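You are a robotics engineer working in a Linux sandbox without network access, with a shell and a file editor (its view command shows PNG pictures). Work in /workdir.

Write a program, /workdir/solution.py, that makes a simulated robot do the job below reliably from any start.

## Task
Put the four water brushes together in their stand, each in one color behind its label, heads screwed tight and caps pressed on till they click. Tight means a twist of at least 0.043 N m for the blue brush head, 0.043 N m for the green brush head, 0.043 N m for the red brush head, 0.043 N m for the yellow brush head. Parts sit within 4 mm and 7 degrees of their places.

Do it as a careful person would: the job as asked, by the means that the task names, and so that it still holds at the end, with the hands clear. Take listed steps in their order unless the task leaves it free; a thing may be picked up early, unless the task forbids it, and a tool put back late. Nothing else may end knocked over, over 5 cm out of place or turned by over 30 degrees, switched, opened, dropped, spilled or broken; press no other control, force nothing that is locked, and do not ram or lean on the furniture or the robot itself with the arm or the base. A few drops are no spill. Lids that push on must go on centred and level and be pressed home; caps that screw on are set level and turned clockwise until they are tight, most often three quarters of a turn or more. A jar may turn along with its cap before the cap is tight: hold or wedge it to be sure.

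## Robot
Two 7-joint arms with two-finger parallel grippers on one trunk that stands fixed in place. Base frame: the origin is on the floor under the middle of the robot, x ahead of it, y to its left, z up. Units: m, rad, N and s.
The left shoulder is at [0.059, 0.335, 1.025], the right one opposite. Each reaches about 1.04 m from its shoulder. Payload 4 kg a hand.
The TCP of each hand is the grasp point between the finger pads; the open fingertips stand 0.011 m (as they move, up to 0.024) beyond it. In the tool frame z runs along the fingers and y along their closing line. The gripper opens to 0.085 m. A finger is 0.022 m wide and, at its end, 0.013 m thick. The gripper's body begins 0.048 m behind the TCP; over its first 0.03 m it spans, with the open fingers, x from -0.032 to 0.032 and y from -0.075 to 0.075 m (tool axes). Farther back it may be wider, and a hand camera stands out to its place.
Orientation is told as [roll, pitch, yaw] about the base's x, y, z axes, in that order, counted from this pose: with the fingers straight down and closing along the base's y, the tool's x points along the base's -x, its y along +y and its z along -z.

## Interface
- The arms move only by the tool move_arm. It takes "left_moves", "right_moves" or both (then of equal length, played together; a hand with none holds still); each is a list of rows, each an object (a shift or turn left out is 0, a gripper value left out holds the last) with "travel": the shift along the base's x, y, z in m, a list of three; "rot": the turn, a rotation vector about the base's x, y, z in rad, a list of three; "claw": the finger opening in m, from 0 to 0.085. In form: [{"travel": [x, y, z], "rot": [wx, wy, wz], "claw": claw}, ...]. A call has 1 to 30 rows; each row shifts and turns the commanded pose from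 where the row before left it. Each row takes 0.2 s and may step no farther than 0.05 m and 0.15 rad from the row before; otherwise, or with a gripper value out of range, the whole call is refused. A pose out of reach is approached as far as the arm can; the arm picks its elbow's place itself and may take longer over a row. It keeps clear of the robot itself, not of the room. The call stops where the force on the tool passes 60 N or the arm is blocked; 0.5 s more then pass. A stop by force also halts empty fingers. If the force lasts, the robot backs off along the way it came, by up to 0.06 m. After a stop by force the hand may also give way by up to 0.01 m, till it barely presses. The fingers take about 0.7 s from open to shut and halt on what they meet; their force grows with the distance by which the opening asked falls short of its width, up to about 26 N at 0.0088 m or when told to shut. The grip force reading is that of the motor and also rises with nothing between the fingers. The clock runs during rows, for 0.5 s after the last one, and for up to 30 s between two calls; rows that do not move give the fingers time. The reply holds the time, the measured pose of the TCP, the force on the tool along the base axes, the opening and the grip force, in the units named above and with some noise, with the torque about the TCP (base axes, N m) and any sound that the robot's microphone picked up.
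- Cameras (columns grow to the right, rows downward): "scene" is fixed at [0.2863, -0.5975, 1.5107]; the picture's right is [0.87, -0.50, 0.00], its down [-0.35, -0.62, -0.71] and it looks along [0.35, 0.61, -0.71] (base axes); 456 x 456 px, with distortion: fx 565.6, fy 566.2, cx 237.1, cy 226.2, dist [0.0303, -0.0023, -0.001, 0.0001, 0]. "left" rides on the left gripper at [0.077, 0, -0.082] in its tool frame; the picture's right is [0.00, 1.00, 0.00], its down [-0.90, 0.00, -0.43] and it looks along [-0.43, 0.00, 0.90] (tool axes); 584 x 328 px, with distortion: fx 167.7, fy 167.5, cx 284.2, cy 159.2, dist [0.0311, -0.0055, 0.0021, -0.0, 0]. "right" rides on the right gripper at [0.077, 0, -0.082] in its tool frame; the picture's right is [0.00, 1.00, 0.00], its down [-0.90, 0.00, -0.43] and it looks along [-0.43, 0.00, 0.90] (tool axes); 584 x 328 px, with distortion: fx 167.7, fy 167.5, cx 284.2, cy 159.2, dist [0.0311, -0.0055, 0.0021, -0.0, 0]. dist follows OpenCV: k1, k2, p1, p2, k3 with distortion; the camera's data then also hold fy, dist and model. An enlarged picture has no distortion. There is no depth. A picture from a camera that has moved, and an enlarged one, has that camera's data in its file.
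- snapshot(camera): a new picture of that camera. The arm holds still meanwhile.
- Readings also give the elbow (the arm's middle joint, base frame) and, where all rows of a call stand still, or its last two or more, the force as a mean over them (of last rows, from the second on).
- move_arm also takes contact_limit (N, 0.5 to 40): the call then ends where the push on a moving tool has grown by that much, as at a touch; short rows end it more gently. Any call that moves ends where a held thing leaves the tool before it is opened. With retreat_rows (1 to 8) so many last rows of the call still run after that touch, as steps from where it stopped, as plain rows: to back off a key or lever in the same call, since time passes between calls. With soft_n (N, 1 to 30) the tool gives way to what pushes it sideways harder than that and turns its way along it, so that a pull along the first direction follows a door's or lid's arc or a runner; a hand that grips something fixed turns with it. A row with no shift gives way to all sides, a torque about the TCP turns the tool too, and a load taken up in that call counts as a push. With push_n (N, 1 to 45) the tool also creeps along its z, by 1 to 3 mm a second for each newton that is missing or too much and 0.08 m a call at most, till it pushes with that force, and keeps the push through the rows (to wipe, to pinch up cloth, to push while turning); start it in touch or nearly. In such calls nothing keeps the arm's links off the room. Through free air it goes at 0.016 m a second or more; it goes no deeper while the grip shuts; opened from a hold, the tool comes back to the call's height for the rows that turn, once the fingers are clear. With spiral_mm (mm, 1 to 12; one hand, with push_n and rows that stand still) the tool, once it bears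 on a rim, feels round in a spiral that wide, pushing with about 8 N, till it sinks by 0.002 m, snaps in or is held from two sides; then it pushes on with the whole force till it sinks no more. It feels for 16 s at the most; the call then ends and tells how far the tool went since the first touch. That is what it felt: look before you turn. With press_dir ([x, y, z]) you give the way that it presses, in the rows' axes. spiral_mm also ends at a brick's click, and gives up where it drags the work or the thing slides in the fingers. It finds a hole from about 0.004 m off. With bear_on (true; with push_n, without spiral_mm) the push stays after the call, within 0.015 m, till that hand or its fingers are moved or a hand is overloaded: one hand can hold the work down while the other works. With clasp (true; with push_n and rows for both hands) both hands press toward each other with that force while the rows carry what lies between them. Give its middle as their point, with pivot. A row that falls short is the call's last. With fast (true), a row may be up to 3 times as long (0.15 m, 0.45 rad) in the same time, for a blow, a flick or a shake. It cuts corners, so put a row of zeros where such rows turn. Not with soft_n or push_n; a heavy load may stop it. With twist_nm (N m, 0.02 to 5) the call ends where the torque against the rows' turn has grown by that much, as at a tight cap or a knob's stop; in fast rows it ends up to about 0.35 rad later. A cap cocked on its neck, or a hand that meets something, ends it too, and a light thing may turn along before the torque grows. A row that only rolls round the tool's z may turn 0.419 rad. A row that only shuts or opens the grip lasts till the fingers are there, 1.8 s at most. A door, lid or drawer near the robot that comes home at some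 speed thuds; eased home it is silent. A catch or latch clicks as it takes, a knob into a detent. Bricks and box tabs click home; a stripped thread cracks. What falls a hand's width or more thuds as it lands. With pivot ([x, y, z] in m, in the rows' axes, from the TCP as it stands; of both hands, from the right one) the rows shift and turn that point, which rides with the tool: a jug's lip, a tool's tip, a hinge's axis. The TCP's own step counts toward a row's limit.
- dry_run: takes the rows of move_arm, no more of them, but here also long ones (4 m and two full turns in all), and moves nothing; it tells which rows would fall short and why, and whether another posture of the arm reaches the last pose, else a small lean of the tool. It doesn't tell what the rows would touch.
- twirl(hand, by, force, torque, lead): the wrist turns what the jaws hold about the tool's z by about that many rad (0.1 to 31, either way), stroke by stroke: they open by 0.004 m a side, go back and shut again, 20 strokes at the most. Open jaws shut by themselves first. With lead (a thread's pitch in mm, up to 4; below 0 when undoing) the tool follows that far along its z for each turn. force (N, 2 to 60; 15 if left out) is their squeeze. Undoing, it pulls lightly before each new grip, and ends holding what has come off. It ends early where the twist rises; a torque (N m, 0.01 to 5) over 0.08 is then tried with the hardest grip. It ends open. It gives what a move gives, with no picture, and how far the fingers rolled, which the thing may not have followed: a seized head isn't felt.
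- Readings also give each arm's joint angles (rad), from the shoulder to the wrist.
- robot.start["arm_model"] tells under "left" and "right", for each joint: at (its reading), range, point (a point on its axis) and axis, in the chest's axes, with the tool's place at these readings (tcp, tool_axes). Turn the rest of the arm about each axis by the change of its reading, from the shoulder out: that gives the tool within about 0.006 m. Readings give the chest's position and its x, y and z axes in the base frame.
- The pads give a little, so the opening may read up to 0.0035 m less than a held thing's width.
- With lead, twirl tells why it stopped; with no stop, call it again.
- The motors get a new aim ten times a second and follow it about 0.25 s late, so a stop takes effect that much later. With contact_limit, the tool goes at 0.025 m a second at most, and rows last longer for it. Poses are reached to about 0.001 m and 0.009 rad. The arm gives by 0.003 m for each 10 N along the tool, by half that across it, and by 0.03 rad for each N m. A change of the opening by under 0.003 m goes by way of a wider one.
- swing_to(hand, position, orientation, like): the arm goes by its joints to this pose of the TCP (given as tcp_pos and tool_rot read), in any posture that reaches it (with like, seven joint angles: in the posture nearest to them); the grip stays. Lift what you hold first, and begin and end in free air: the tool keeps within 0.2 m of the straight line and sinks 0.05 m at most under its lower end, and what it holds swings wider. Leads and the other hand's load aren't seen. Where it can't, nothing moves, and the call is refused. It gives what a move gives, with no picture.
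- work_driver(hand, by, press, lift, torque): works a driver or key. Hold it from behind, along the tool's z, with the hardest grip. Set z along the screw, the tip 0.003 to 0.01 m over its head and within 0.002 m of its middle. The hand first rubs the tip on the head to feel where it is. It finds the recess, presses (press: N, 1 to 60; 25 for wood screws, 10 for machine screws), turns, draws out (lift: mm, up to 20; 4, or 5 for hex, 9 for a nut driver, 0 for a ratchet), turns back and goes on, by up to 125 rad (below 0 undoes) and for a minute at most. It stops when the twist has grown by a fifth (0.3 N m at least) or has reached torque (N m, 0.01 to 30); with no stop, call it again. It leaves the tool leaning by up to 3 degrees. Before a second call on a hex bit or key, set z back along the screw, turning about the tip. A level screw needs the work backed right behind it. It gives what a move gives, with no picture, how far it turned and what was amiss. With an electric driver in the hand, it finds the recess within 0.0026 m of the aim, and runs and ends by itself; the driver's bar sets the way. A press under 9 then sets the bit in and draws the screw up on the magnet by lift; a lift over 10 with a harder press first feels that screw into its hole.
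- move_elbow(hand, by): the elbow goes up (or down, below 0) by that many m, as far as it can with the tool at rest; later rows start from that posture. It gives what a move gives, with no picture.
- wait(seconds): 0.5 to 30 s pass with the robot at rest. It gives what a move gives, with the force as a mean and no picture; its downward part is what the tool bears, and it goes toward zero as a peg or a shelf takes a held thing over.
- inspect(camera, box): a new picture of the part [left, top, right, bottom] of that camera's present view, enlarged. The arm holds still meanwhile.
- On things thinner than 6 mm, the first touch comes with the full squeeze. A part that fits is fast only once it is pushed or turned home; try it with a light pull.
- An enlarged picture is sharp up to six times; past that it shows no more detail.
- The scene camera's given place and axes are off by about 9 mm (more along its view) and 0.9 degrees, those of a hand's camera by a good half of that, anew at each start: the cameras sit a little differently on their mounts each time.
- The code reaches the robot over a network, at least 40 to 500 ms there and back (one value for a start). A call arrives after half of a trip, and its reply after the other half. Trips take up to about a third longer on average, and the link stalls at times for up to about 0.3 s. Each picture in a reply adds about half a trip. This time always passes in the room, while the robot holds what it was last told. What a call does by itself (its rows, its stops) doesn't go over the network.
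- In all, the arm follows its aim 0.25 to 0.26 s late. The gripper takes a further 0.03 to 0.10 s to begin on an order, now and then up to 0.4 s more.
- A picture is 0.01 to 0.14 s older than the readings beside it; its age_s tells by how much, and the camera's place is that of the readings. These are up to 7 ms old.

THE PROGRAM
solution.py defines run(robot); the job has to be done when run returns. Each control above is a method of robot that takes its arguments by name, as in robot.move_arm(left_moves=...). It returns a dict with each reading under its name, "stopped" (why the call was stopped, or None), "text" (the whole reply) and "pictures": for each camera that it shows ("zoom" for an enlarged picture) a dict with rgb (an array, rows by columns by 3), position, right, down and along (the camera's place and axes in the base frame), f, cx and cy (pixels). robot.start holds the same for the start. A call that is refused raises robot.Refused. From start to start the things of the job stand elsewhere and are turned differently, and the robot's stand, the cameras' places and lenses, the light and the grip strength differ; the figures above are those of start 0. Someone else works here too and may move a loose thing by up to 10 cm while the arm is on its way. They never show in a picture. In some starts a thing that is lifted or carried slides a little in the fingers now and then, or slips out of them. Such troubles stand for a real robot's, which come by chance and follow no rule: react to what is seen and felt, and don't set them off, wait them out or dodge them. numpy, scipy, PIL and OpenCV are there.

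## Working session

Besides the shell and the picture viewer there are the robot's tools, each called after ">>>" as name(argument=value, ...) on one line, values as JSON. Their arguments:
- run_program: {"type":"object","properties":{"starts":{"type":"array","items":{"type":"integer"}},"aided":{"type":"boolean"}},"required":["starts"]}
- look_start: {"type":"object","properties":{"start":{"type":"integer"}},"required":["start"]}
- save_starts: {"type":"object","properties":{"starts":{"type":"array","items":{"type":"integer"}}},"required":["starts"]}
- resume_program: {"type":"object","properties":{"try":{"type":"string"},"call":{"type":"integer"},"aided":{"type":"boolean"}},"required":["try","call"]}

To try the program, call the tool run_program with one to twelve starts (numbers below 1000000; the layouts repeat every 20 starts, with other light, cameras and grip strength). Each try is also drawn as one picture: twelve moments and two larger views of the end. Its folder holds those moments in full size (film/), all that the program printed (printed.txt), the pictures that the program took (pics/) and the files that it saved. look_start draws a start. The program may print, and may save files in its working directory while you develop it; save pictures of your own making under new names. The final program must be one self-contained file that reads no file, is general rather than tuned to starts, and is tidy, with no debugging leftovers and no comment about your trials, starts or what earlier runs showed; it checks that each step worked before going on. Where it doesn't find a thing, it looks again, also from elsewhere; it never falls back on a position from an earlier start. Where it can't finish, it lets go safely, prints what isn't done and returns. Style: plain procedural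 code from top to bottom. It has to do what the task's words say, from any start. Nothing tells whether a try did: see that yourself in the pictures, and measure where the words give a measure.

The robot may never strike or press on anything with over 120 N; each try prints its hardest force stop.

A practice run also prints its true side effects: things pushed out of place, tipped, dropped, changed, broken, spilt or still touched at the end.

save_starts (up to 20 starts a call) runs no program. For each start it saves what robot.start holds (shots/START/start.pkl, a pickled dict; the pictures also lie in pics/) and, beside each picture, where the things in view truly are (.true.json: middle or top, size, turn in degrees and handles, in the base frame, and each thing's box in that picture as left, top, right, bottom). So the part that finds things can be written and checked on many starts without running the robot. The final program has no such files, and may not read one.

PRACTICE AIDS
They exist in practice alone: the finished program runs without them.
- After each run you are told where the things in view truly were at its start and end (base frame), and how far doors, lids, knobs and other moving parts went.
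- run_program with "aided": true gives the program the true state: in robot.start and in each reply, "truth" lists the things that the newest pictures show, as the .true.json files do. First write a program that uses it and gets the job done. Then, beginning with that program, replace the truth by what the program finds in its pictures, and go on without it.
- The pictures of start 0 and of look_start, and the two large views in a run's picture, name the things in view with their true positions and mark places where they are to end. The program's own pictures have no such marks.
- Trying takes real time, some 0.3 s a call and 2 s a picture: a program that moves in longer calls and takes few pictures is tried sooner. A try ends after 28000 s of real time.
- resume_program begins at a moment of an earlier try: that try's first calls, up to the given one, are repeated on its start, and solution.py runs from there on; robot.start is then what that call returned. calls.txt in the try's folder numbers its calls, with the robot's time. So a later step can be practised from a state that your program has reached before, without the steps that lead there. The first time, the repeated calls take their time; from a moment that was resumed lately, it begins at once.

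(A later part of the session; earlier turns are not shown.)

View /workdir/v/a.png

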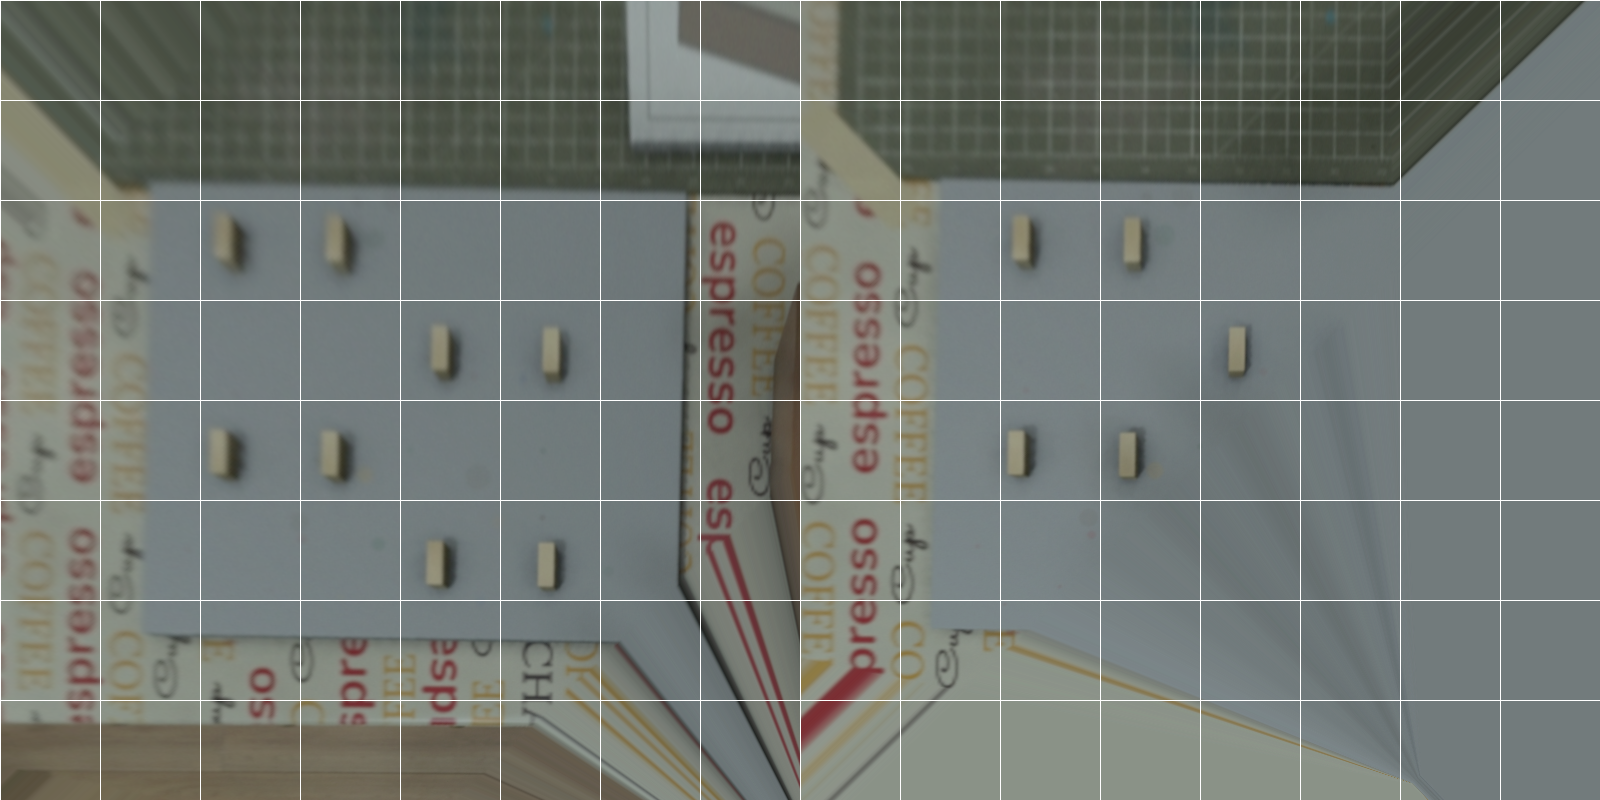

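```bash
cd /workdir; ls; wc -l src/*.py; cat build.sh; cat ed.py
```

```text
__pycache__
build.sh
cal.py
cal2.py
e.py
ed.py
lg.sh
mk.sh
mock.py
mont.py
off.py
pics
plan_test.py
runs
shots
solution.py
src
src_014
src_015
start0
surv_test.py
tl.sh
v
watch_test.py
xlib.py
  157 src/a_base.py
  265 src/b_motion.py
  354 src/c_vision.py
  571 src/d_task.py
   83 src/dev.py
   27 src/z_collect.py
   54 src/z_swing.py
   18 src/z_test.py
 1529 total
#!/bin/bash
# usage: build.sh tail.py... ; builds solution.py from the sources
cd /workdir/src; cat a_base.py b_motion.py c_vision.py "$@" > ../solution.py; python -m py_compile ../solution.py
a='/workdir/src/a_base.py'; b='/workdir/src/b_motion.py'; c='/workdir/src/c_vision.py'; d='/workdir/src/d_task.py'; dev='/workdir/src/dev.py'; mock='/workdir/mock.py'
def sub(path, old, new, count=1):
    s=open(path).read()
    assert old in s, (path, old[:60])
    open(path,'w').write(s.replace(old,new,count))
def cut(path, start, end, new):
    s=open(path).read(); i=s.index(start); j=s.index(end,i) if end else len(s)
    open(path,'w').write(s[:i]+new+s[j:])
```

```bash
cd /workdir; cat src/a_base.py src/b_motion.py
```

```text
"""Puts four water brushes together in their stand: all barrels, then all heads, then all caps.

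One hand carries a part while the other hand's camera watches from the side. Things are found by
fitting the outlines of their shapes to their colour in the pictures. A pose is a pair
(position, rotation matrix) in the base frame; angles are in degrees.
"""
import itertools

import cv2
import numpy as np
from scipy.ndimage import uniform_filter1d
from scipy.spatial.transform import Rotation

MM = 0.001
AHEAD, ACROSS, UP = np.eye(3)
CORNERS = np.vstack([np.eye(3), -np.eye(3)])
KINDS = ("barrel", "head", "cap")
OTHER = {"left": "right", "right": "left"}
SIDE = {"left": 1, "right": -1}

# Hue, hue tolerance and least saturation of each colour.
COLOURS = {"blue": (212, 24, 0.32), "green": (134, 26, 0.34), "red": (2, 13, 0.45), "yellow": (52, 12, 0.54)}

# A part is a stack of convex pieces (coloured or not, rings); a ring is (height, half width,
# half depth, corner radius) in mm. A part's origin is the middle of its bottom end.
SHAPES = {
    "barrel": [(True, [(0, 8, 5.5, 2.6), (1.2, 9, 6.5, 3.6), (77, 9, 6.5, 3.6), (82, 7.3, 5.3, 3)]),
               (True, [(82, 3.8, 3.8, 3.8), (87.2, 3.8, 3.8, 3.8), (90, 3, 3, 3)])],
    "head": [(True, [(0, 6.9, 6.9, 6.9), (1.2, 7.9, 7.9, 7.9), (21.5, 7.9, 7.9, 7.9), (22.5, 6.9, 6.9, 6.9)]),
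             (False, [(22.5, 4.3, 4.3, 4.3), (30, 4.3, 4.3, 4.3), (38.7, 1.8, 1.8, 1.8)])],
    "cap": [(True, [(0, 6.75, 6.75, 6.75), (4.5, 6.75, 6.75, 6.75)]),
            (False, [(4.5, 6.75, 6.75, 6.75), (8.8, 6.75, 6.75, 6.75)]),
            (True, [(8.8, 6.75, 6.75, 6.75), (40.5, 6.75, 6.75, 6.75), (42, 5.5, 5.5, 5.5)])],
}
LENGTH = {"barrel": 90 * MM, "head": 54 * MM, "cap": 42 * MM}
WIDTH = {"barrel": 18 * MM, "head": 16 * MM, "cap": 13.5 * MM}
COLOUR_MIDDLE = {"barrel": 43 * MM, "head": 11 * MM, "cap": 25 * MM}
FREE_END = {"barrel": 38 * MM, "head": 7.5 * MM, "cap": 17 * MM}

# Heights over the floor of a hole at which a part first meets its place, and at which it is home.
MOUTH = {"barrel": 30.1 * MM, "head": 90 * MM, "cap": 136 * MM}
SEAT = {"barrel": 0.0, "head": 82 * MM, "cap": 104 * MM}
CAUGHT = {"barrel": 6 * MM, "head": 1.3 * MM, "cap": 20 * MM}

# The torque of a tight head (N m), and the angle by which a barrel can turn either way in its hole.
TIGHT, PLAY = 0.043, 5.5

# How much wider than a part the fingers open, how high over its place a part is looked at, how far
# the open hand rises to get clear of a part, and the tilts of the tool against a part's axis.
GAP, HOVER, WITHDRAWAL = 15 * MM, 14 * MM, 55 * MM
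TILTS = [0] + [sign * tilt for tilt in (8, 15, 22, 30, 38, 47, 55, 65, 75, 90, 105) for sign in (1, -1)]

# The stand's frame has its origin in the middle of its top, x along the row and y toward the holes.
STAND_HEIGHT = 42.1 * MM
SLOTS = np.array([-90, -30, 30, 90]) * MM
LABEL = (24 * MM, 6.5 * MM, 2 * MM)
LABEL_Y, HOLE_Y = -26.7 * MM, 7 * MM
BOARD, RESTS = 8 * MM, 16 * MM

UPPER_ARM, FOREARM, HAND_LENGTH = 0.4208, 0.3143, 0.3095
FARTHEST_ASIDE = 0.64
JOINT_LOW = np.array([-110, 8, 22, -165, 10, -163])
JOINT_HIGH = np.array([110, 110, 141, 165, 112, 163])
CAMERA_PLACE = np.array([0.077, 0.0, -0.082])
CAMERA_AXES = np.array([[0, 1, 0], [-0.9026, 0, -0.4305], [-0.4305, 0, 0.9026]]).T

ROBOT = {}      # the link to the robot and the places of its shoulders
READINGS = {}   # the newest readings
MOUNT = {}      # for each hand, how its camera differs from what is told of it
LOAD = {}       # for each hand, the part in it
SCENE = {}      # the table's height, the stand's pose and the order of its labels
LOOSE = []      # the parts that were seen lying or standing about
STACKED = {}    # for each colour, how many parts are in the stand
DONE = set()    # the (kind, colour) that were checked to be home


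class Setback(Exception):
    """A step did not come out as it should."""


# ---------------------------------------------------------------- geometry

def turn(axis, degrees):
    return Rotation.from_rotvec(np.radians(degrees) * np.asarray(axis, float)).as_matrix()


def rotvec(rotation):
    return Rotation.from_matrix(rotation).as_rotvec()


def unit(vector):
    return vector / np.linalg.norm(vector)


def arccos(cosine):
    return np.degrees(np.arccos(np.clip(cosine, -1, 1)))


def azimuth(vector):
    return np.degrees(np.arctan2(vector[1], vector[0]))


def direction(bearing, elevation=0.0):
    a, e = np.radians([bearing, elevation])
    return np.array([np.cos(e) * np.cos(a), np.cos(e) * np.sin(a), np.sin(e)])


def wrap(degrees, period=360):
    return (degrees + period / 2) % period - period / 2


def attitude(yaw, tilt):
    """Tool rotation with level jaws; at yaw 0 a positive tilt points the fingers forward."""
    across, fingers = direction(yaw + 90), direction(yaw, tilt - 90)
    return np.column_stack([direction(yaw + 180, -tilt), across, fingers])


def yaw_of(rotation):
    return azimuth(rotation[:, 1]) - 90


def place(pose, points):
    return pose[0] + np.asarray(points) @ pose[1].T


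def compose(a, b):
    return place(a, b[0]), a[1] @ b[1]


def inverse(pose):
    return -pose[0] @ pose[1], pose[1].T


def shifted(pose, shift):
    return pose[0] + shift, pose[1]


def ring(height, half_width, half_depth, corner):
    angles = np.radians(np.arange(6, 360, 12))
    rays = np.column_stack([np.cos(angles), np.sin(angles)])
    outline = np.sign(rays) * [half_width - corner, half_depth - corner] + corner * rays
    return np.column_stack([outline, np.full(len(rays), height)])


def body(kind, above=0.0):
    """The pieces of a part, from this height on."""
    return [(coloured, np.maximum(MM * np.vstack([ring(*r) for r in rings]), [-1, -1, above]))
            for coloured, rings in SHAPES[kind]]


def label_body(colour):
    return [(True, ring(0, *LABEL) + [SCENE["slots"][colour], LABEL_Y, 0])]


def socket(colour, height=0.0):
    """The upright pose at this height over the floor of a colour's hole."""
    return compose(SCENE["stand"], (np.array([SCENE["slots"][colour], HOLE_Y, height - MOUTH["barrel"]]), np.eye(3)))


# ---------------------------------------------------------------- the hands and the room they need

def tool_pose(hand):
    rotation = Rotation.from_euler("xyz", READINGS[hand + "_tool_rot"]).as_matrix() @ attitude(0, 0)
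    return np.array(READINGS[hand + "_tcp_pos"]), rotation


def hand_boxes(opening):
    """Boxes (lower corner, upper corner) in the tool frame that enclose the hand; the pads come first."""
    half, tip = opening / 2, 0.0237 - 0.0127 * (max(opening, 0) / 0.085) ** 2.3
    finger = np.array([[[-0.011, half, tip - 0.0375], [0.011, half + 0.0075, tip]],
                       [[-0.011, half + 0.005, tip - 0.045], [0.011, half + 0.014, tip - 0.006]],
                       [[-0.0195, half, -0.06], [0.0195, half + 0.034, tip - 0.042]]])
    mirrored = finger.copy()
    mirrored[:, :, 1] = -finger[:, ::-1, 1]
    rest = [[[-0.032, -0.06, -0.078], [0.032, 0.06, -0.048]],
            [[-0.04, -0.06, -0.15], [0.04, 0.06, -0.078]],
            [[0.058, -0.02, -0.12], [0.108, 0.02, -0.068]],
            [[-0.047, -0.048, -0.22], [0.085, 0.048, -0.15]],
            [[-0.047, -0.047, -0.35], [0.047, 0.047, -0.22]]]
    return np.concatenate([np.stack([finger, mirrored], axis=1).reshape(6, 2, 3), rest])


def bulk(hand):
    """The hand's boxes with one more for the part in it."""
    boxes, part = hand_boxes(READINGS[hand + "_width"]), LOAD[hand]
    if part is None:
        return boxes
    ends = place(part["grip"], [0 * UP, LENGTH[part["kind"]] * UP])
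    return np.concatenate([boxes, [[ends.min(axis=0) - 0.007, ends.max(axis=0) + 0.007]]])


def lowest(pose, boxes):
    return pose[0][2] + np.minimum(boxes[:, 0] * pose[1][2], boxes[:, 1] * pose[1][2]).sum(axis=1).min()


def balls_at(points, radius):
    return np.column_stack([points, np.full(len(points), radius)])


def part_balls(kind, pose):
    heights = np.arange(0.006, LENGTH[kind] - 0.002, 0.006)
    radii = np.where((kind == "head") & (heights > 0.025), 0.004, WIDTH[kind] / 2)
    return np.column_stack([place(pose, np.outer(heights, UP)), radii])


def forearm_balls(hand, pose):
    swivel, lean = posture(hand, pose)[:2]
    elbow = ROBOT[hand + " shoulder"] + UPPER_ARM * direction(swivel, 90 - lean)
    return balls_at(np.linspace(elbow, place(pose, -HAND_LENGTH * UP), 8), 0.052)


def arm_balls(hand, pose):
    """Balls (x, y, z, radius) that fill a forearm and its hand with narrowly opened fingers."""
    side = [[0, 0.02, 0.006, 0.019], [0, 0.03, -0.036, 0.03], [0, 0.022, -0.08, 0.046], [0, 0.022, -0.125, 0.048]]
    balls = np.vstack([side, np.multiply(side, [1, -1, 1, 1]), [0.083, 0, -0.094, 0.035], [0.045, 0, -0.185, 0.055],
                       [[0, 0, z, 0.055] for z in np.arange(-0.16, -0.36, -0.04)]])
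    return np.vstack([np.column_stack([place(pose, balls[:, :3]), balls[:, 3]]), forearm_balls(hand, pose)])


def obstacles(skip=None):
    """Balls that fill the stand, the leaflet, the brushes and the loose parts, but for one colour or part."""
    balls = [np.zeros((1, 4))]
    if "stand" in SCENE:
        top = [(x, y, -0.008) for x in np.linspace(-0.119, 0.119, 21) for y in np.linspace(-0.044, 0.044, 8)]
        balls += [balls_at(place(SCENE["stand"], top), 0.008), SCENE["leaflet"]]
        balls += [part_balls(kind, socket(colour, SEAT[kind]))
                  for colour in COLOURS if colour != skip for kind in KINDS[:STACKED[colour]]]
    balls += [part_balls(part["kind"], part["pose"]) for part in LOOSE if part is not skip]
    return np.vstack(balls)


def clearance(pose, boxes, balls):
    local = place(inverse(pose), balls[:, :3])[:, None]
    beyond = np.maximum(boxes[:, 0] - local, local - boxes[:, 1])
    distance = np.linalg.norm(np.maximum(beyond, 0), axis=2) + np.minimum(beyond.max(axis=2), 0)
    return (distance.min(axis=1) - balls[:, 3]).min()


def arm_clearance(hand, pose, boxes, balls):
    forearm = forearm_balls(hand, pose)[:, None]
    gaps = np.linalg.norm(forearm[..., :3] - balls[:, :3], axis=2) - forearm[..., 3] - balls[:, 3]
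    return min(clearance(pose, boxes, balls), gaps.min())


def posture(hand, pose):
    """The angles of the joints 1, 2 and 4 to 7 that reach a pose with the elbow at its highest."""
    wrist = pose[0] - HAND_LENGTH * pose[1][:, 2] - ROBOT[hand + " shoulder"]
    span = np.linalg.norm(wrist)
    lean = arccos(wrist[2] / span) - arccos((span ** 2 + UPPER_ARM ** 2 - FOREARM ** 2) / (2 * span * UPPER_ARM))
    bend = arccos((span ** 2 - UPPER_ARM ** 2 - FOREARM ** 2) / (2 * UPPER_ARM * FOREARM))
    local = attitude(azimuth(wrist), 180 - lean - bend).T @ pose[1]
    return np.array([azimuth(wrist), lean, bend,
                     -azimuth(local[:, 2]), arccos(local[2, 2]), azimuth(local[2])])


def pose_at(hand, joints):
    swivel, lean, bend, roll, pitch, spin = joints
    forearm = attitude(swivel, 180 - lean - bend)
    rotation = forearm @ Rotation.from_euler("ZYZ", [-roll, pitch, 180 - spin], degrees=True).as_matrix()
    arm = UPPER_ARM * direction(swivel, 90 - lean) + FOREARM * forearm[:, 2] + HAND_LENGTH * rotation[:, 2]
    return ROBOT[hand + " shoulder"] + arm, rotation


def joint_angles(hand, joints):
    """A posture as the seven readings of that arm, in degrees."""
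    return np.insert(joints, 2, 0) * np.where(np.arange(7) % 2, 1, -SIDE[hand])


def in_reach(hand, *poses):
    """Whether the arm reaches these poses one after the other and keeps away from the sides of the room."""
    postures = np.array([posture(hand, pose) for pose in poses])
    return (((postures > JOINT_LOW) & (postures < JOINT_HIGH)).all() and (abs(np.diff(postures, axis=0)) < 90).all()
            and all(abs(place(pose, [0 * UP, -HAND_LENGTH * UP])[:, 1]).max() < FARTHEST_ASIDE for pose in poses))


# ---------------------------------------------------------------- moving

def call(control, **arguments):
    """Runs a control of the robot; a part that leaves the fingers is a setback."""
    reply = getattr(ROBOT["link"], control)(**arguments)
    READINGS.update(reply)
    for hand, part in LOAD.items():
        if part is not None and READINGS[hand + "_width"] < WIDTH[part["kind"]] - 7 * MM:
            set_opening(hand, WIDTH[part["kind"]] + GAP)
            LOOSE.append(dict(part, pose=(np.append(tool_pose(hand)[0][:2], SCENE["table"]), turn(AHEAD, 90))))
            raise Setback("it left the fingers")
    return reply


def play(hand, rows, may_stop=False, **options):
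    for first in range(0, len(rows), 30):
        reply = call("move_arm", **{hand + "_moves": rows[first:first + 30]}, **options)
        if reply["stopped"] and not may_stop:
            raise Setback(reply["stopped"])
        if reply["stopped"]:
            break
    return reply


def rows_through(poses):
    return [{"travel": (b[0] - a[0]).tolist(), "rot": rotvec(b[1] @ a[1].T).tolist()}
            for a, b in zip(poses, poses[1:])]


def line(start, goal, step):
    shift, spin = goal[0] - start[0], rotvec(goal[1] @ start[1].T)
    count = int(max(np.linalg.norm(shift) / step, np.linalg.norm(spin) / 0.14)) + 1
    return [(start[0] + s * shift, Rotation.from_rotvec(s * spin).as_matrix() @ start[1])
            for s in np.linspace(0, 1, count + 1)]


def move_to(hand, goal, step=0.035, **options):
    return play(hand, rows_through(line(tool_pose(hand), goal, step)), **options)


def move_by(hand, shift, step=0.035, **options):
    return move_to(hand, shifted(tool_pose(hand), shift), step, **options)


def set_opening(hand, opening):
    LOAD[hand] = None
    play(hand, [{"claw": opening}], may_stop=True)


def settle(hand, goal, tolerance):
    """Creeps up on a pose; the arm overshoots small corrections, so each takes out only a share."""
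    for _ in range(5):
        now = tool_pose(hand)
        miss, spin = goal[0] - now[0], rotvec(goal[1] @ now[1].T)
        weighted = np.linalg.norm(miss * [1, 1, 0.4])
        askew = np.linalg.norm(spin) > 0.012
        if weighted < tolerance and not askew:
            return
        share = 0.75 if weighted > 1.5 * MM else 0.5
        move_to(hand, (now[0] + share * miss, Rotation.from_rotvec(0.6 * askew * spin).as_matrix() @ now[1]))


def swing(hand, start, goal, splits=2):
    """Goes by the joints from one posture to the next, in halves if need be; tells whether there was a way."""
    position, rotation = pose_at(hand, goal)
    orientation = Rotation.from_matrix(rotation @ attitude(0, 0).T).as_euler("xyz")
    try:
        reply = call("swing_to", hand=hand, position=position.tolist(), orientation=orientation.tolist(),
                     like=np.radians(joint_angles(hand, goal)).tolist())
    except ROBOT["link"].Refused:
        middle = (start + goal) / 2
        return splits > 0 and swing(hand, start, middle, splits - 1) and swing(hand, middle, goal, splits - 1)
    if reply["stopped"]:
        raise Setback(reply["stopped"])
    return True


def raised(hand, pose, floor, boxes):
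    """The pose lifted until all of the hand is over the floor, and drawn into reach."""
    lifted = shifted(pose, max(0, floor - lowest(pose, boxes)) * UP)
    outward = direction(posture(hand, pose)[0])
    choices = (shifted(lifted, step * outward) for step in sorted(np.arange(-15, 16) / 100, key=abs))
    return next((choice for choice in choices if in_reach(hand, choice)), lifted)


def postures_between(first, last, strides):
    return np.linspace(first, last, int(max(abs(last - first) / strides)) + 2)


def crossings(hand, start, goal, floor, boxes):
    """Ways between two poses as lists of postures; a part is carried in a straight line if the arm can do so."""
    strides = np.array([45, 45, 45, 70, 70, 140]) * (1 if LOAD[hand] is None else 0.6)
    stages = postures_between(posture(hand, start), posture(hand, goal), strides)
    if LOAD[hand] is not None:
        straight = [raised(hand, (point, pose_at(hand, joints)[1]), floor, boxes)
                    for point, joints in zip(np.linspace(start[0], goal[0], len(stages)), stages)]
        if in_reach(hand, *straight):
            yield [posture(hand, pose) for pose in straight]
    yield stages


def route(hand, goal, least):
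    """The postures of the lowest clear crossing from above the tool to above the goal, or None."""
    start, boxes = tool_pose(hand), bulk(hand)
    balls = np.vstack([obstacles(), arm_balls(OTHER[hand], tool_pose(OTHER[hand]))])
    for floor in SCENE["table"] + np.arange(least, 0.3, 0.015):
        up, down = raised(hand, start, floor, boxes), raised(hand, goal, floor, boxes)
        legs = [[arm_clearance(hand, pose, boxes, balls) for pose in line(end, over, 0.01)]
                for end, over in ((start, up), (goal, down))]
        if not in_reach(hand, goal, down) or any(min(leg) < min(leg[0], 0.01) - 0.004 for leg in legs):
            continue
        for stages in crossings(hand, up, down, floor, boxes):
            poses = (pose_at(hand, joints) for first, last in zip(stages, stages[1:])
                     for joints in postures_between(first, last, [1, 1, 1, 2, 2, 5]))
            if all(lowest(pose, boxes) > SCENE["table"] + 0.068 and arm_clearance(hand, pose, boxes, balls)
                   > min(0.014, 0.004 + np.linalg.norm(pose[0] - up[0]) / 5) for pose in poses):
                return stages
    return None


def travel(hand, goal):
    """Goes up, across and down to the goal; tells whether there was a clear way."""
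    usual = joint_angles(hand, posture(hand, tool_pose(hand)))
    twisted = abs(np.degrees(READINGS[hand + "_joint angles"]) - usual)[4:].max() > 90
    stages = route(hand, goal, 0.25 if twisted else 0.075)
    if stages is None:
        return False
    up, down = pose_at(hand, stages[0]), pose_at(hand, stages[-1])
    if np.linalg.norm(up[0] - tool_pose(hand)[0]) > 3 * MM:
        move_to(hand, up)
    if not all(swing(hand, first, last) for first, last in zip(stages, stages[1:])):
        return False
    if np.linalg.norm(down[0] - goal[0]) > 2 * MM:
        play(hand, rows_through(line(down, goal, 0.02)), contact_limit=6)
    return True


def withdraw(hand):
    """Takes a hand out to its side, with a part in it over the table; tells whether there was a way."""
    position = np.array([SCENE["stand"][0][0] if LOAD[hand] else 0.46, 0.38 * SIDE[hand], SCENE["table"] + 0.22])
    rotations = [tool_pose(hand)[1]] * bool(LOAD[hand]) + [attitude(yaw * SIDE[hand], 0) for yaw in (120, 40, 200)]
    return any(travel(hand, (position, rotation)) for rotation in rotations)


def park(hand):
    if not (withdraw(hand) or withdraw(OTHER[hand]) and withdraw(hand)):
        raise Setback(f"the {hand} hand finds no way out")
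```

```bash
cd /workdir; cat src/c_vision.py
```

```text
# ---------------------------------------------------------------- pictures

def camera_pose(hand, tool):
    mount = MOUNT[hand]
    nominal = compose(tool, (CAMERA_PLACE, CAMERA_AXES))
    return compose(nominal, (mount[:3], Rotation.from_rotvec(mount[3:6]).as_matrix()))


def eye(view, mount=None):
    mount = MOUNT[view["hand"]] if mount is None else mount
    return compose(view["told"], (mount[:3], Rotation.from_rotvec(mount[3:6]).as_matrix()))


def project(view, points, mount=None):
    mount = MOUNT[view["hand"]] if mount is None else mount
    local = place(inverse(eye(view, mount)), points)
    return view["centre"] + view["f"] * (1 + mount[6]) * local[..., :2] / np.maximum(local[..., 2:], 0.004)


def on_level(view, pixel, height):
    """Where the ray through a pixel meets the level plane at this height."""
    origin, axes = eye(view)
    ray = axes @ np.append((pixel - view["centre"]) / (view["f"] * (1 + MOUNT[view["hand"]][6])), 1)
    return origin + ray * (height - origin[2]) / min(ray[2], -1e-3)


def pixels_per_metre(view, point):
    return view["f"] / max(place(inverse(eye(view)), point)[2], 0.02)


def make_view(hand, shot, screens):
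    axes = Rotation.from_matrix(np.column_stack([shot["right"], shot["down"], shot["along"]])).as_matrix()
    smooth = cv2.GaussianBlur(shot["rgb"].astype(np.float32), (0, 0), 0.8)
    hue, saturation, value = cv2.split(cv2.cvtColor(smooth, cv2.COLOR_RGB2HSV))
    vivid = np.clip((saturation * value - 3) / 4, 0, 1)
    paint = {colour: vivid * np.clip((spread - abs(wrap(hue - middle))) / 5 + 0.5, 0, 1)
             * np.clip((saturation - least) / 0.12 + 0.5, 0, 1)
             for colour, (middle, spread, least) in COLOURS.items()}
    return {"hand": hand, "told": (place(tool_pose(hand), CAMERA_PLACE), axes), "f": shot["f"],
            "centre": np.array([shot["cx"], shot["cy"]]), "smooth": smooth, "paint": paint,
            "wood": (abs(hue - 24) < 20) & (saturation > 0.3), "glare": value > 245, "screens": screens}


def picture(hand, points, margin):
    """An enlarged picture of these points and a margin around them."""
    call("wait", seconds=0.5)
    lens = ROBOT["link"].start["pictures"][hand]
    size = np.array(lens["rgb"].shape[1::-1])
    padded = np.reshape(points, (-1, 1, 3)) + margin * CORNERS
    local = place(inverse(camera_pose(hand, tool_pose(hand))), padded.reshape(-1, 3))
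    pixels = np.clip([lens["cx"], lens["cy"]] + lens["f"] * local[:, :2] / np.maximum(local[:, 2:], 0.02), 0, size)
    half = size * max((np.ptp(pixels, axis=0) / size).max(), 1 / 5.8) / 2
    middle = np.clip((pixels.min(axis=0) + pixels.max(axis=0)) / 2, half, size - half)
    box = [int(round(edge)) for edge in (*(middle - half), *(middle + half))]
    shot = call("inspect", camera=hand, box=box)["pictures"]["zoom"]
    hands = [place(tool_pose(side), list(itertools.product(*box.T)))
             for side in SIDE for box in hand_boxes(READINGS[side + "_width"])[:7]]
    brushes = [place(socket(colour, SEAT[kind]), 1.05 * points) for colour in COLOURS
               for kind in KINDS[:STACKED[colour]] for _, points in body(kind, MOUTH[kind] * (kind == "barrel"))]
    return make_view(hand, shot, (hands, brushes))


def viewpoints(hand, points, bearings, elevation, distance):
    """Tool poses from which the camera sees all the points clear of the fingers, the best ones first."""
    now, boxes = posture(hand, tool_pose(hand)), bulk(hand)
    rotations = np.array([attitude(yaw, tilt) for yaw in range(0, 360, 15) for tilt in range(-50, 61, 10)])
    options = []
    for (rank, bearing), higher, farther in itertools.product(enumerate(bearings), (0, 10, 20), (0, 0.04, 0.08)):
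        origin = points[0] + (distance + farther) * direction(bearing, elevation + higher)
        sight = (points - origin) @ rotations @ CAMERA_AXES
        across, down = (sight[..., :2] / np.maximum(sight[..., 2:], MM)).T
        for k in np.flatnonzero(((abs(across) < 1.2) & (down > -0.82) & (down < 0.05)).all(axis=0)):
            pose = (origin - rotations[k] @ CAMERA_PLACE, rotations[k])
            if lowest(pose, boxes) > SCENE["table"] + 0.07 and in_reach(hand, pose):
                joints = posture(hand, pose)
                cost = (rank / 4 + higher / 8 + farther / 0.05 + across[0, k] ** 2 + (down[0, k] + 0.3) ** 2
                        + abs(joints - now).max() / 150 + max(0, 30 - joints[4]) / 20)
                options.append((cost, pose))
    return [pose for _, pose in sorted(options, key=lambda option: option[0])]


def in_sight(points, origin, screens):
    sight = np.linspace(points, [origin], 25)[4:].reshape(-1, 1, 3)
    return (np.linalg.norm(sight - screens[:, :3], axis=2) - screens[:, 3]).min() > 0.007


def look(hand, points, bearings, elevation, distance, reserved=()):
    """Brings the hand's camera to about this elevation and distance from the first of the points.

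    Nothing may hide the first two points. The bearings come in the order of preference. The reserved
    poses are kept free for the other hand, which will be in the first of them when the picture is taken.
    """
    points, boxes = np.array(points), bulk(hand)
    poses = viewpoints(hand, points, bearings, elevation, distance)

    for _ in range(2):
        balls = [obstacles()] + [arm_balls(OTHER[hand], pose) for pose in (*reserved, tool_pose(OTHER[hand]))]
        screens, balls = np.vstack(balls[:2]), np.vstack(balls)
        screens = screens[np.linalg.norm(screens[:, :2] - points[0, :2], axis=1) > 0.035]
        suitable = (pose for pose in poses if arm_clearance(hand, pose, boxes, balls) > 0.016
                    and in_sight(points[:2], place(pose, CAMERA_PLACE), screens))
        if any(travel(hand, pose) for pose in itertools.islice(suitable, 12)):
            return
        park(OTHER[hand])
    raise Setback(f"the {hand} camera finds no place to look from")


def around(bearing):
    return bearing + np.array([0, 12, -12, 24, -24, 40, -40])


# ---------------------------------------------------------------- fitting outlines

def sample(image, pixels):
    pixels = np.asarray(pixels, np.float32)
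    grid = pixels.reshape(-1, 1, 2) if pixels.ndim == 2 else pixels
    values = cv2.remap(image, grid[..., 0], grid[..., 1], cv2.INTER_LINEAR, borderMode=cv2.BORDER_REPLICATE)
    return values[:, 0] if pixels.ndim == 2 else values


def fill(mask, pixels, value):
    hull = cv2.convexHull(np.clip(pixels, -3000, 3000).astype(np.float32))
    cv2.fillConvexPoly(mask, np.round(hull * 16).astype(np.int32), value, shift=4)


def draw(view, pieces, pose, mount=None):
    """An image of the body: 1 where its colour shows, 2 where another piece does, 3 where it is hidden."""
    origin = eye(view)[0]
    mask = np.zeros(view["glare"].shape, np.uint8)
    rays = np.array([place(pose, points.mean(axis=0)) - origin for _, points in pieces])
    for k in np.argsort(-np.linalg.norm(rays, axis=1)):
        fill(mask, project(view, place(pose, pieces[k][1]), mount), 1 if pieces[k][0] else 2)
    for screens, axes, margin in zip(view["screens"], (3, 2), (4 * MM, -8 * MM)):
        for corners in screens:
            behind = np.linalg.norm((corners.mean(axis=0) - origin)[:axes]) - np.linalg.norm(rays.mean(axis=0)[:axes])
            if behind < margin and place(inverse(eye(view)), corners)[:, 2].min() > 0.01:
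                fill(mask, project(view, corners), 3)
    mask[:3], mask[-3:], mask[:, :3], mask[:, -3:] = 3, 3, 3, 3
    return mask


def mask_at(mask, pixels):
    columns, rows = np.clip(np.round(pixels).astype(int), 0, np.array(mask.shape[::-1]) - 1).T
    return mask[rows, columns]


def outline(mask, pixels, wanted=1):
    """Spots on the visible outline, as a matrix that blends the corners, with outward normals."""
    corners = np.vstack(pixels)
    blends, normals, first = [], [], 0
    for piece in pixels:
        hull = first + cv2.convexHull(piece.astype(np.float32), returnPoints=False)[:, 0]
        first += len(piece)
        edges = corners[np.roll(hull, -1)] - corners[hull]
        lengths = np.linalg.norm(edges, axis=1) + 1e-9
        along = np.arange(0, lengths.sum(), max(2.5, lengths.sum() / 150))
        k = np.searchsorted(np.cumsum(lengths)[:-1], along, side="right")
        share = 1 - (np.cumsum(lengths)[k] - along) / lengths[k]
        blend = np.zeros((len(k), len(corners)))
        blend[np.arange(len(k)), hull[k]] = 1 - share
        blend[np.arange(len(k)), np.roll(hull, -1)[k]] += share
        blends.append(blend)
        normals.append(edges[k][:, ::-1] * [1, -1] / lengths[k, None])
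    blends, normals = np.vstack(blends), np.vstack(normals)
    ahead, behind = (mask_at(mask, blends @ corners + step * normals) for step in (1.8, -1.8))
    kept = ((ahead == wanted) != (behind == wanted)) & (ahead != 3) & (behind != 3)
    return blends[kept], (normals * np.where(behind == wanted, 1, -1)[:, None])[kept]


def find_edges(view, colour, spots, normals, scale, reach):
    """How far along each normal the colour's edge lies, in pixels, and how sure that is."""
    inner, outer = int(max(2, 1.8 * MM * scale)), int(max(2, MM * scale))
    reach = max(reach * scale, 0.6)
    half = int(2.5 * reach) + inner + 3
    steps = np.arange(-half, half + 1)
    probes = spots[:, None] + steps[:, None] * normals[:, None]
    slope = np.linalg.norm(np.gradient(sample(view["smooth"], probes), axis=1), axis=2)
    before, after = np.roll(slope, 1, axis=1), np.roll(slope, -1, axis=1)
    weight = (slope >= before) * (slope > after) * slope ** 2 / (slope ** 2 + 12)
    if colour:
        paint = sample(view["paint"][colour], probes)
        inside = np.roll(uniform_filter1d(paint, inner, axis=1), (inner + 1) // 2, axis=1)
        outside = np.roll(uniform_filter1d(paint, outer, axis=1), -(outer // 2 + 2), axis=1)
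        weight *= np.clip(2.5 * inside - 0.2, 0, 1) * (1 - outside) ** 2
    found = steps + np.clip(0.5 * (after - before) / (2 * slope - before - after + 1e-6), -0.5, 0.5)
    weight *= np.exp(-0.5 * (found / reach) ** 2) * (abs(steps) < half - inner)
    total = weight.sum(axis=1) + 1e-9
    return (weight * found).sum(axis=1) / total, total / (total + 0.2)


def fit(jobs, arrange, count, reach):
    """Fits unknowns, each of standard deviation 1, so that bodies cover their colour in the views.

    A job is (view, colour, pieces); arrange(unknowns) gives the bodies' pose and the camera's mount.
    """
    def pixels_at(unknowns):
        pose, mount = arrange(unknowns)
        return [[project(view, place(pose, points), mount) for _, points in pieces] for view, _, pieces in jobs]

    unknowns = np.zeros(count)
    for reach in np.geomspace(reach, 0.18 * MM, 4 + int(2.5 * np.log2(reach / (0.18 * MM)))):
        pose, mount = arrange(unknowns)
        now = pixels_at(unknowns)
        nudged = [pixels_at(unknowns + 0.01 * step) for step in np.eye(count)]
        stiffness, pull = np.eye(count), -unknowns
        for k, (view, colour, pieces) in enumerate(jobs):
            blends, normals = outline(draw(view, pieces, pose, mount), now[k])
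            if len(blends) < 5:
                continue
            corners, scale = np.vstack(now[k]), pixels_per_metre(view, place(pose, pieces[0][1].mean(axis=0)))
            offsets, weights = find_edges(view, colour, blends @ corners, normals, scale, reach)
            slopes = np.column_stack([(blends @ (np.vstack(other[k]) - corners) * normals).sum(axis=1) / 0.01
                                      for other in nudged])
            weights *= min(1, 25 / len(weights)) / (0.3 ** 2 + (0.3 * reach * scale) ** 2)
            stiffness = stiffness + slopes.T @ (weights[:, None] * slopes)
            pull = pull + slopes.T @ (weights * offsets)
        unknowns = unknowns + np.linalg.solve(stiffness, pull)
    return arrange(unknowns)


def fit_pose(jobs, pose, shifts, turns, reach, pivot=None):
    """Fits a pose that is uncertain by these shifts (m) and these turns (degrees) about the pivot."""
    pivot = pose[0] if pivot is None else pivot
    shifts, turns = np.reshape(shifts, (-1, 3)), np.reshape(turns, (-1, 3))

    def arrange(unknowns):
        spin = turn(unknowns[len(shifts):] @ turns, 1)
        return (pivot + unknowns[:len(shifts)] @ shifts + spin @ (pose[0] - pivot), spin @ pose[1]), None

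    return fit(jobs, arrange, len(shifts) + len(turns), reach)[0]


def agreement(view, colour, pieces, pose, wanted=1):
    """From 0 to 1: how well the picture shows this body at this pose."""
    pixels = [project(view, place(pose, points)) for _, points in pieces]
    mask = draw(view, pieces, pose)
    mask[view["glare"] & (mask == 1) & (view["paint"][colour] < 0.5)] = 3
    blends, normals = outline(mask, pixels, wanted)
    if len(blends) < 10 or not (mask == wanted).any():
        return 0.0
    scale = pixels_per_metre(view, place(pose, pieces[0][1].mean(axis=0)))
    sure = find_edges(view, colour if wanted == 1 else None, blends @ np.vstack(pixels), normals, scale, 0.3 * MM)[1]
    share = view["paint"][colour][mask == wanted].mean()
    return min(1, 1.25 * sure.mean()) * (share if wanted == 1 else 1 - share)


def blobs(view, colour, height, thinnest):
    """Patches of a colour as (middle, length, bearing, image), laid onto the level plane at this height."""
    shape = np.array(view["glare"].shape[::-1])
    size = int(np.clip(thinnest * pixels_per_metre(view, on_level(view, shape / 2, height)), 1, 15))
    mask = cv2.morphologyEx((view["paint"][colour] > 0.5).astype(np.uint8), cv2.MORPH_OPEN,
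                            cv2.getStructuringElement(cv2.MORPH_ELLIPSE, (size, size)))
    found = []
    for contour in cv2.findContours(mask, cv2.RETR_EXTERNAL, cv2.CHAIN_APPROX_SIMPLE)[0]:
        if cv2.contourArea(contour) > 15:
            hull = np.array([on_level(view, pixel, height)[:2] for pixel in cv2.convexHull(contour)[:, 0]])
            middle, sides, angle = cv2.minAreaRect(hull.astype(np.float32))
            image = cv2.drawContours(np.zeros_like(mask), [contour], 0, 1, -1) > 0
            found.append((np.array([*middle, height]), max(sides), angle + 90 * (sides[1] > sides[0]), image))
    return found


# ---------------------------------------------------------------- the stand and the cameras

def stand_agreement(view, pose):
    """The mean agreement of the two labels that show best."""
    return np.mean(sorted(agreement(view, colour, label_body(colour), pose) for colour in COLOURS)[-2:])


def fit_stand(views, reach):
    """Corrects the stand's pose if all the views show it about there, and tells whether they do."""
    jobs = [(view, colour, label_body(colour)) for view in views for colour in COLOURS]
    pose = fit_pose(jobs, SCENE["stand"], reach * np.eye(3)[:2], 4 * UP, reach)
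    if min(stand_agreement(view, pose) for view in views) < 0.45:
        return False
    SCENE["stand"] = pose
    return True


def spot_stand(view):
    """Looks for the row of four labels with the wooden top behind it, and reads their order."""
    height = SCENE["table"] + STAND_HEIGHT
    marks = [(colour, middle) for colour in COLOURS for middle, length, _, _ in blobs(view, colour, height, 4 * MM)
             if 0.025 < length < 0.07]
    patch = np.array([(x, LABEL_Y + y, 0) for x in np.linspace(-0.02, 0.02, 5) for y in (-0.002, 0.002)])
    top = np.array([(x, y, 0) for x in np.linspace(-0.115, 0.115, 12) for y in (-0.005, 0.025, 0.04)])
    orders = [tuple(SCENE["slots"])] if "slots" in SCENE else list(itertools.permutations(COLOURS))
    best = (3.1, None, None)
    for (first, a), (second, b) in itertools.permutations(marks, 2):
        for i, j in itertools.combinations(range(4), 2):
            if first == second or abs(np.linalg.norm(b - a) / (SLOTS[j] - SLOTS[i]) - 1) > 0.15:
                continue
            rotation = turn(UP, azimuth(b - a))
            pose = ((a + b) / 2 - rotation @ [(SLOTS[i] + SLOTS[j]) / 2, LABEL_Y, 0], rotation)
            labels = [project(view, place(pose, patch + [slot, 0, 0])) for slot in SLOTS]
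            shown = {colour: [sample(view["paint"][colour], label).mean() for label in labels] for colour in COLOURS}
            wood = mask_at(view["wood"], project(view, place(pose, top))).mean()
            for order in orders:
                score = sum(shown[colour][k] for k, colour in enumerate(order)) + wood
                if score > best[0]:
                    best = (score, pose, order)
    if best[1] is not None:
        SCENE["stand"], SCENE["slots"] = best[1], dict(zip(best[2], SLOTS))
        leaflet = [(0.13 + 0.5 * z, y, z - STAND_HEIGHT) for y in np.linspace(-0.2, 0.2, 15)
                   for z in np.linspace(0, 0.26, 10)]
        SCENE.setdefault("leaflet", balls_at(best[1][0] + leaflet, 0.03))
    return best[1] is not None


def find_stand(hand):
    """Looks down on the table from one place after another until the stand shows."""
    for x, y in ((0.5, 0), (0.56, 0.08), (0.42, -0.05), (0.52, 0.25), (0.52, -0.25)):
        pose = (np.array([x, y + 0.05 * SIDE[hand], SCENE["table"] + 0.3]), attitude(10 * SIDE[hand], 15))
        if travel(hand, raised(hand, pose, 0, bulk(hand))):
            area = [(x + ahead, y + aside, SCENE["table"]) for ahead in (-0.08, 0.24) for aside in (-0.2, 0.2)]
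            if spot_stand(picture(hand, area, 0.0)):
                return
    raise Setback("the stand is not to be seen")


def calibration_views(hand):
    views = []
    labels = place(SCENE["stand"], [(slot, LABEL_Y, 0) for slot in SLOTS])
    for yaw, tilt, distance in ((20, 35, 0.2), (100, -22, 0.22), (170, -35, 0.19), (180, 0, 0.25), (265, 45, 0.19)):
        for share in (1, 0.7, 0.4, 0):
            rotation = attitude(yaw * SIDE[hand], share * tilt)
            sight = rotation @ CAMERA_AXES @ [0, -0.33, 0.94]
            pose = (labels.mean(axis=0) - distance * sight - rotation @ CAMERA_PLACE, rotation)
            pose = raised(hand, pose, SCENE["table"] + 0.09, bulk(hand))
            if posture(hand, pose)[4] > 20 and travel(hand, pose):
                views.append(picture(hand, labels, 0.035))
                break
    return views


def calibrate(hand):
    """Finds how the camera sits on its hand from views of the labels from several sides."""
    for _ in range(3):
        views, stand = calibration_views(hand), SCENE["stand"]

        def arrange(unknowns):
            pose = (stand[0] + unknowns[:3] * [0.01, 0.01, 0.005], turn(UP, 3 * unknowns[3]) @ stand[1])
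            return pose, unknowns[4:] * [0.005, 0.005, 0.005, 0.008, 0.008, 0.008, 0.006]

        jobs = [(view, colour, label_body(colour)) for view in views for colour in COLOURS]
        SCENE["stand"], MOUNT[hand] = fit(jobs, arrange, 11, 9 * MM)
        if len(views) >= 4 and min(stand_agreement(view, SCENE["stand"]) for view in views) > 0.5:
            SCENE["table"] = SCENE["stand"][0][2] - STAND_HEIGHT
            return
        MOUNT[hand] = np.zeros(7)
        find_stand(hand)
    raise Setback(f"the {hand} camera could not be calibrated")
```

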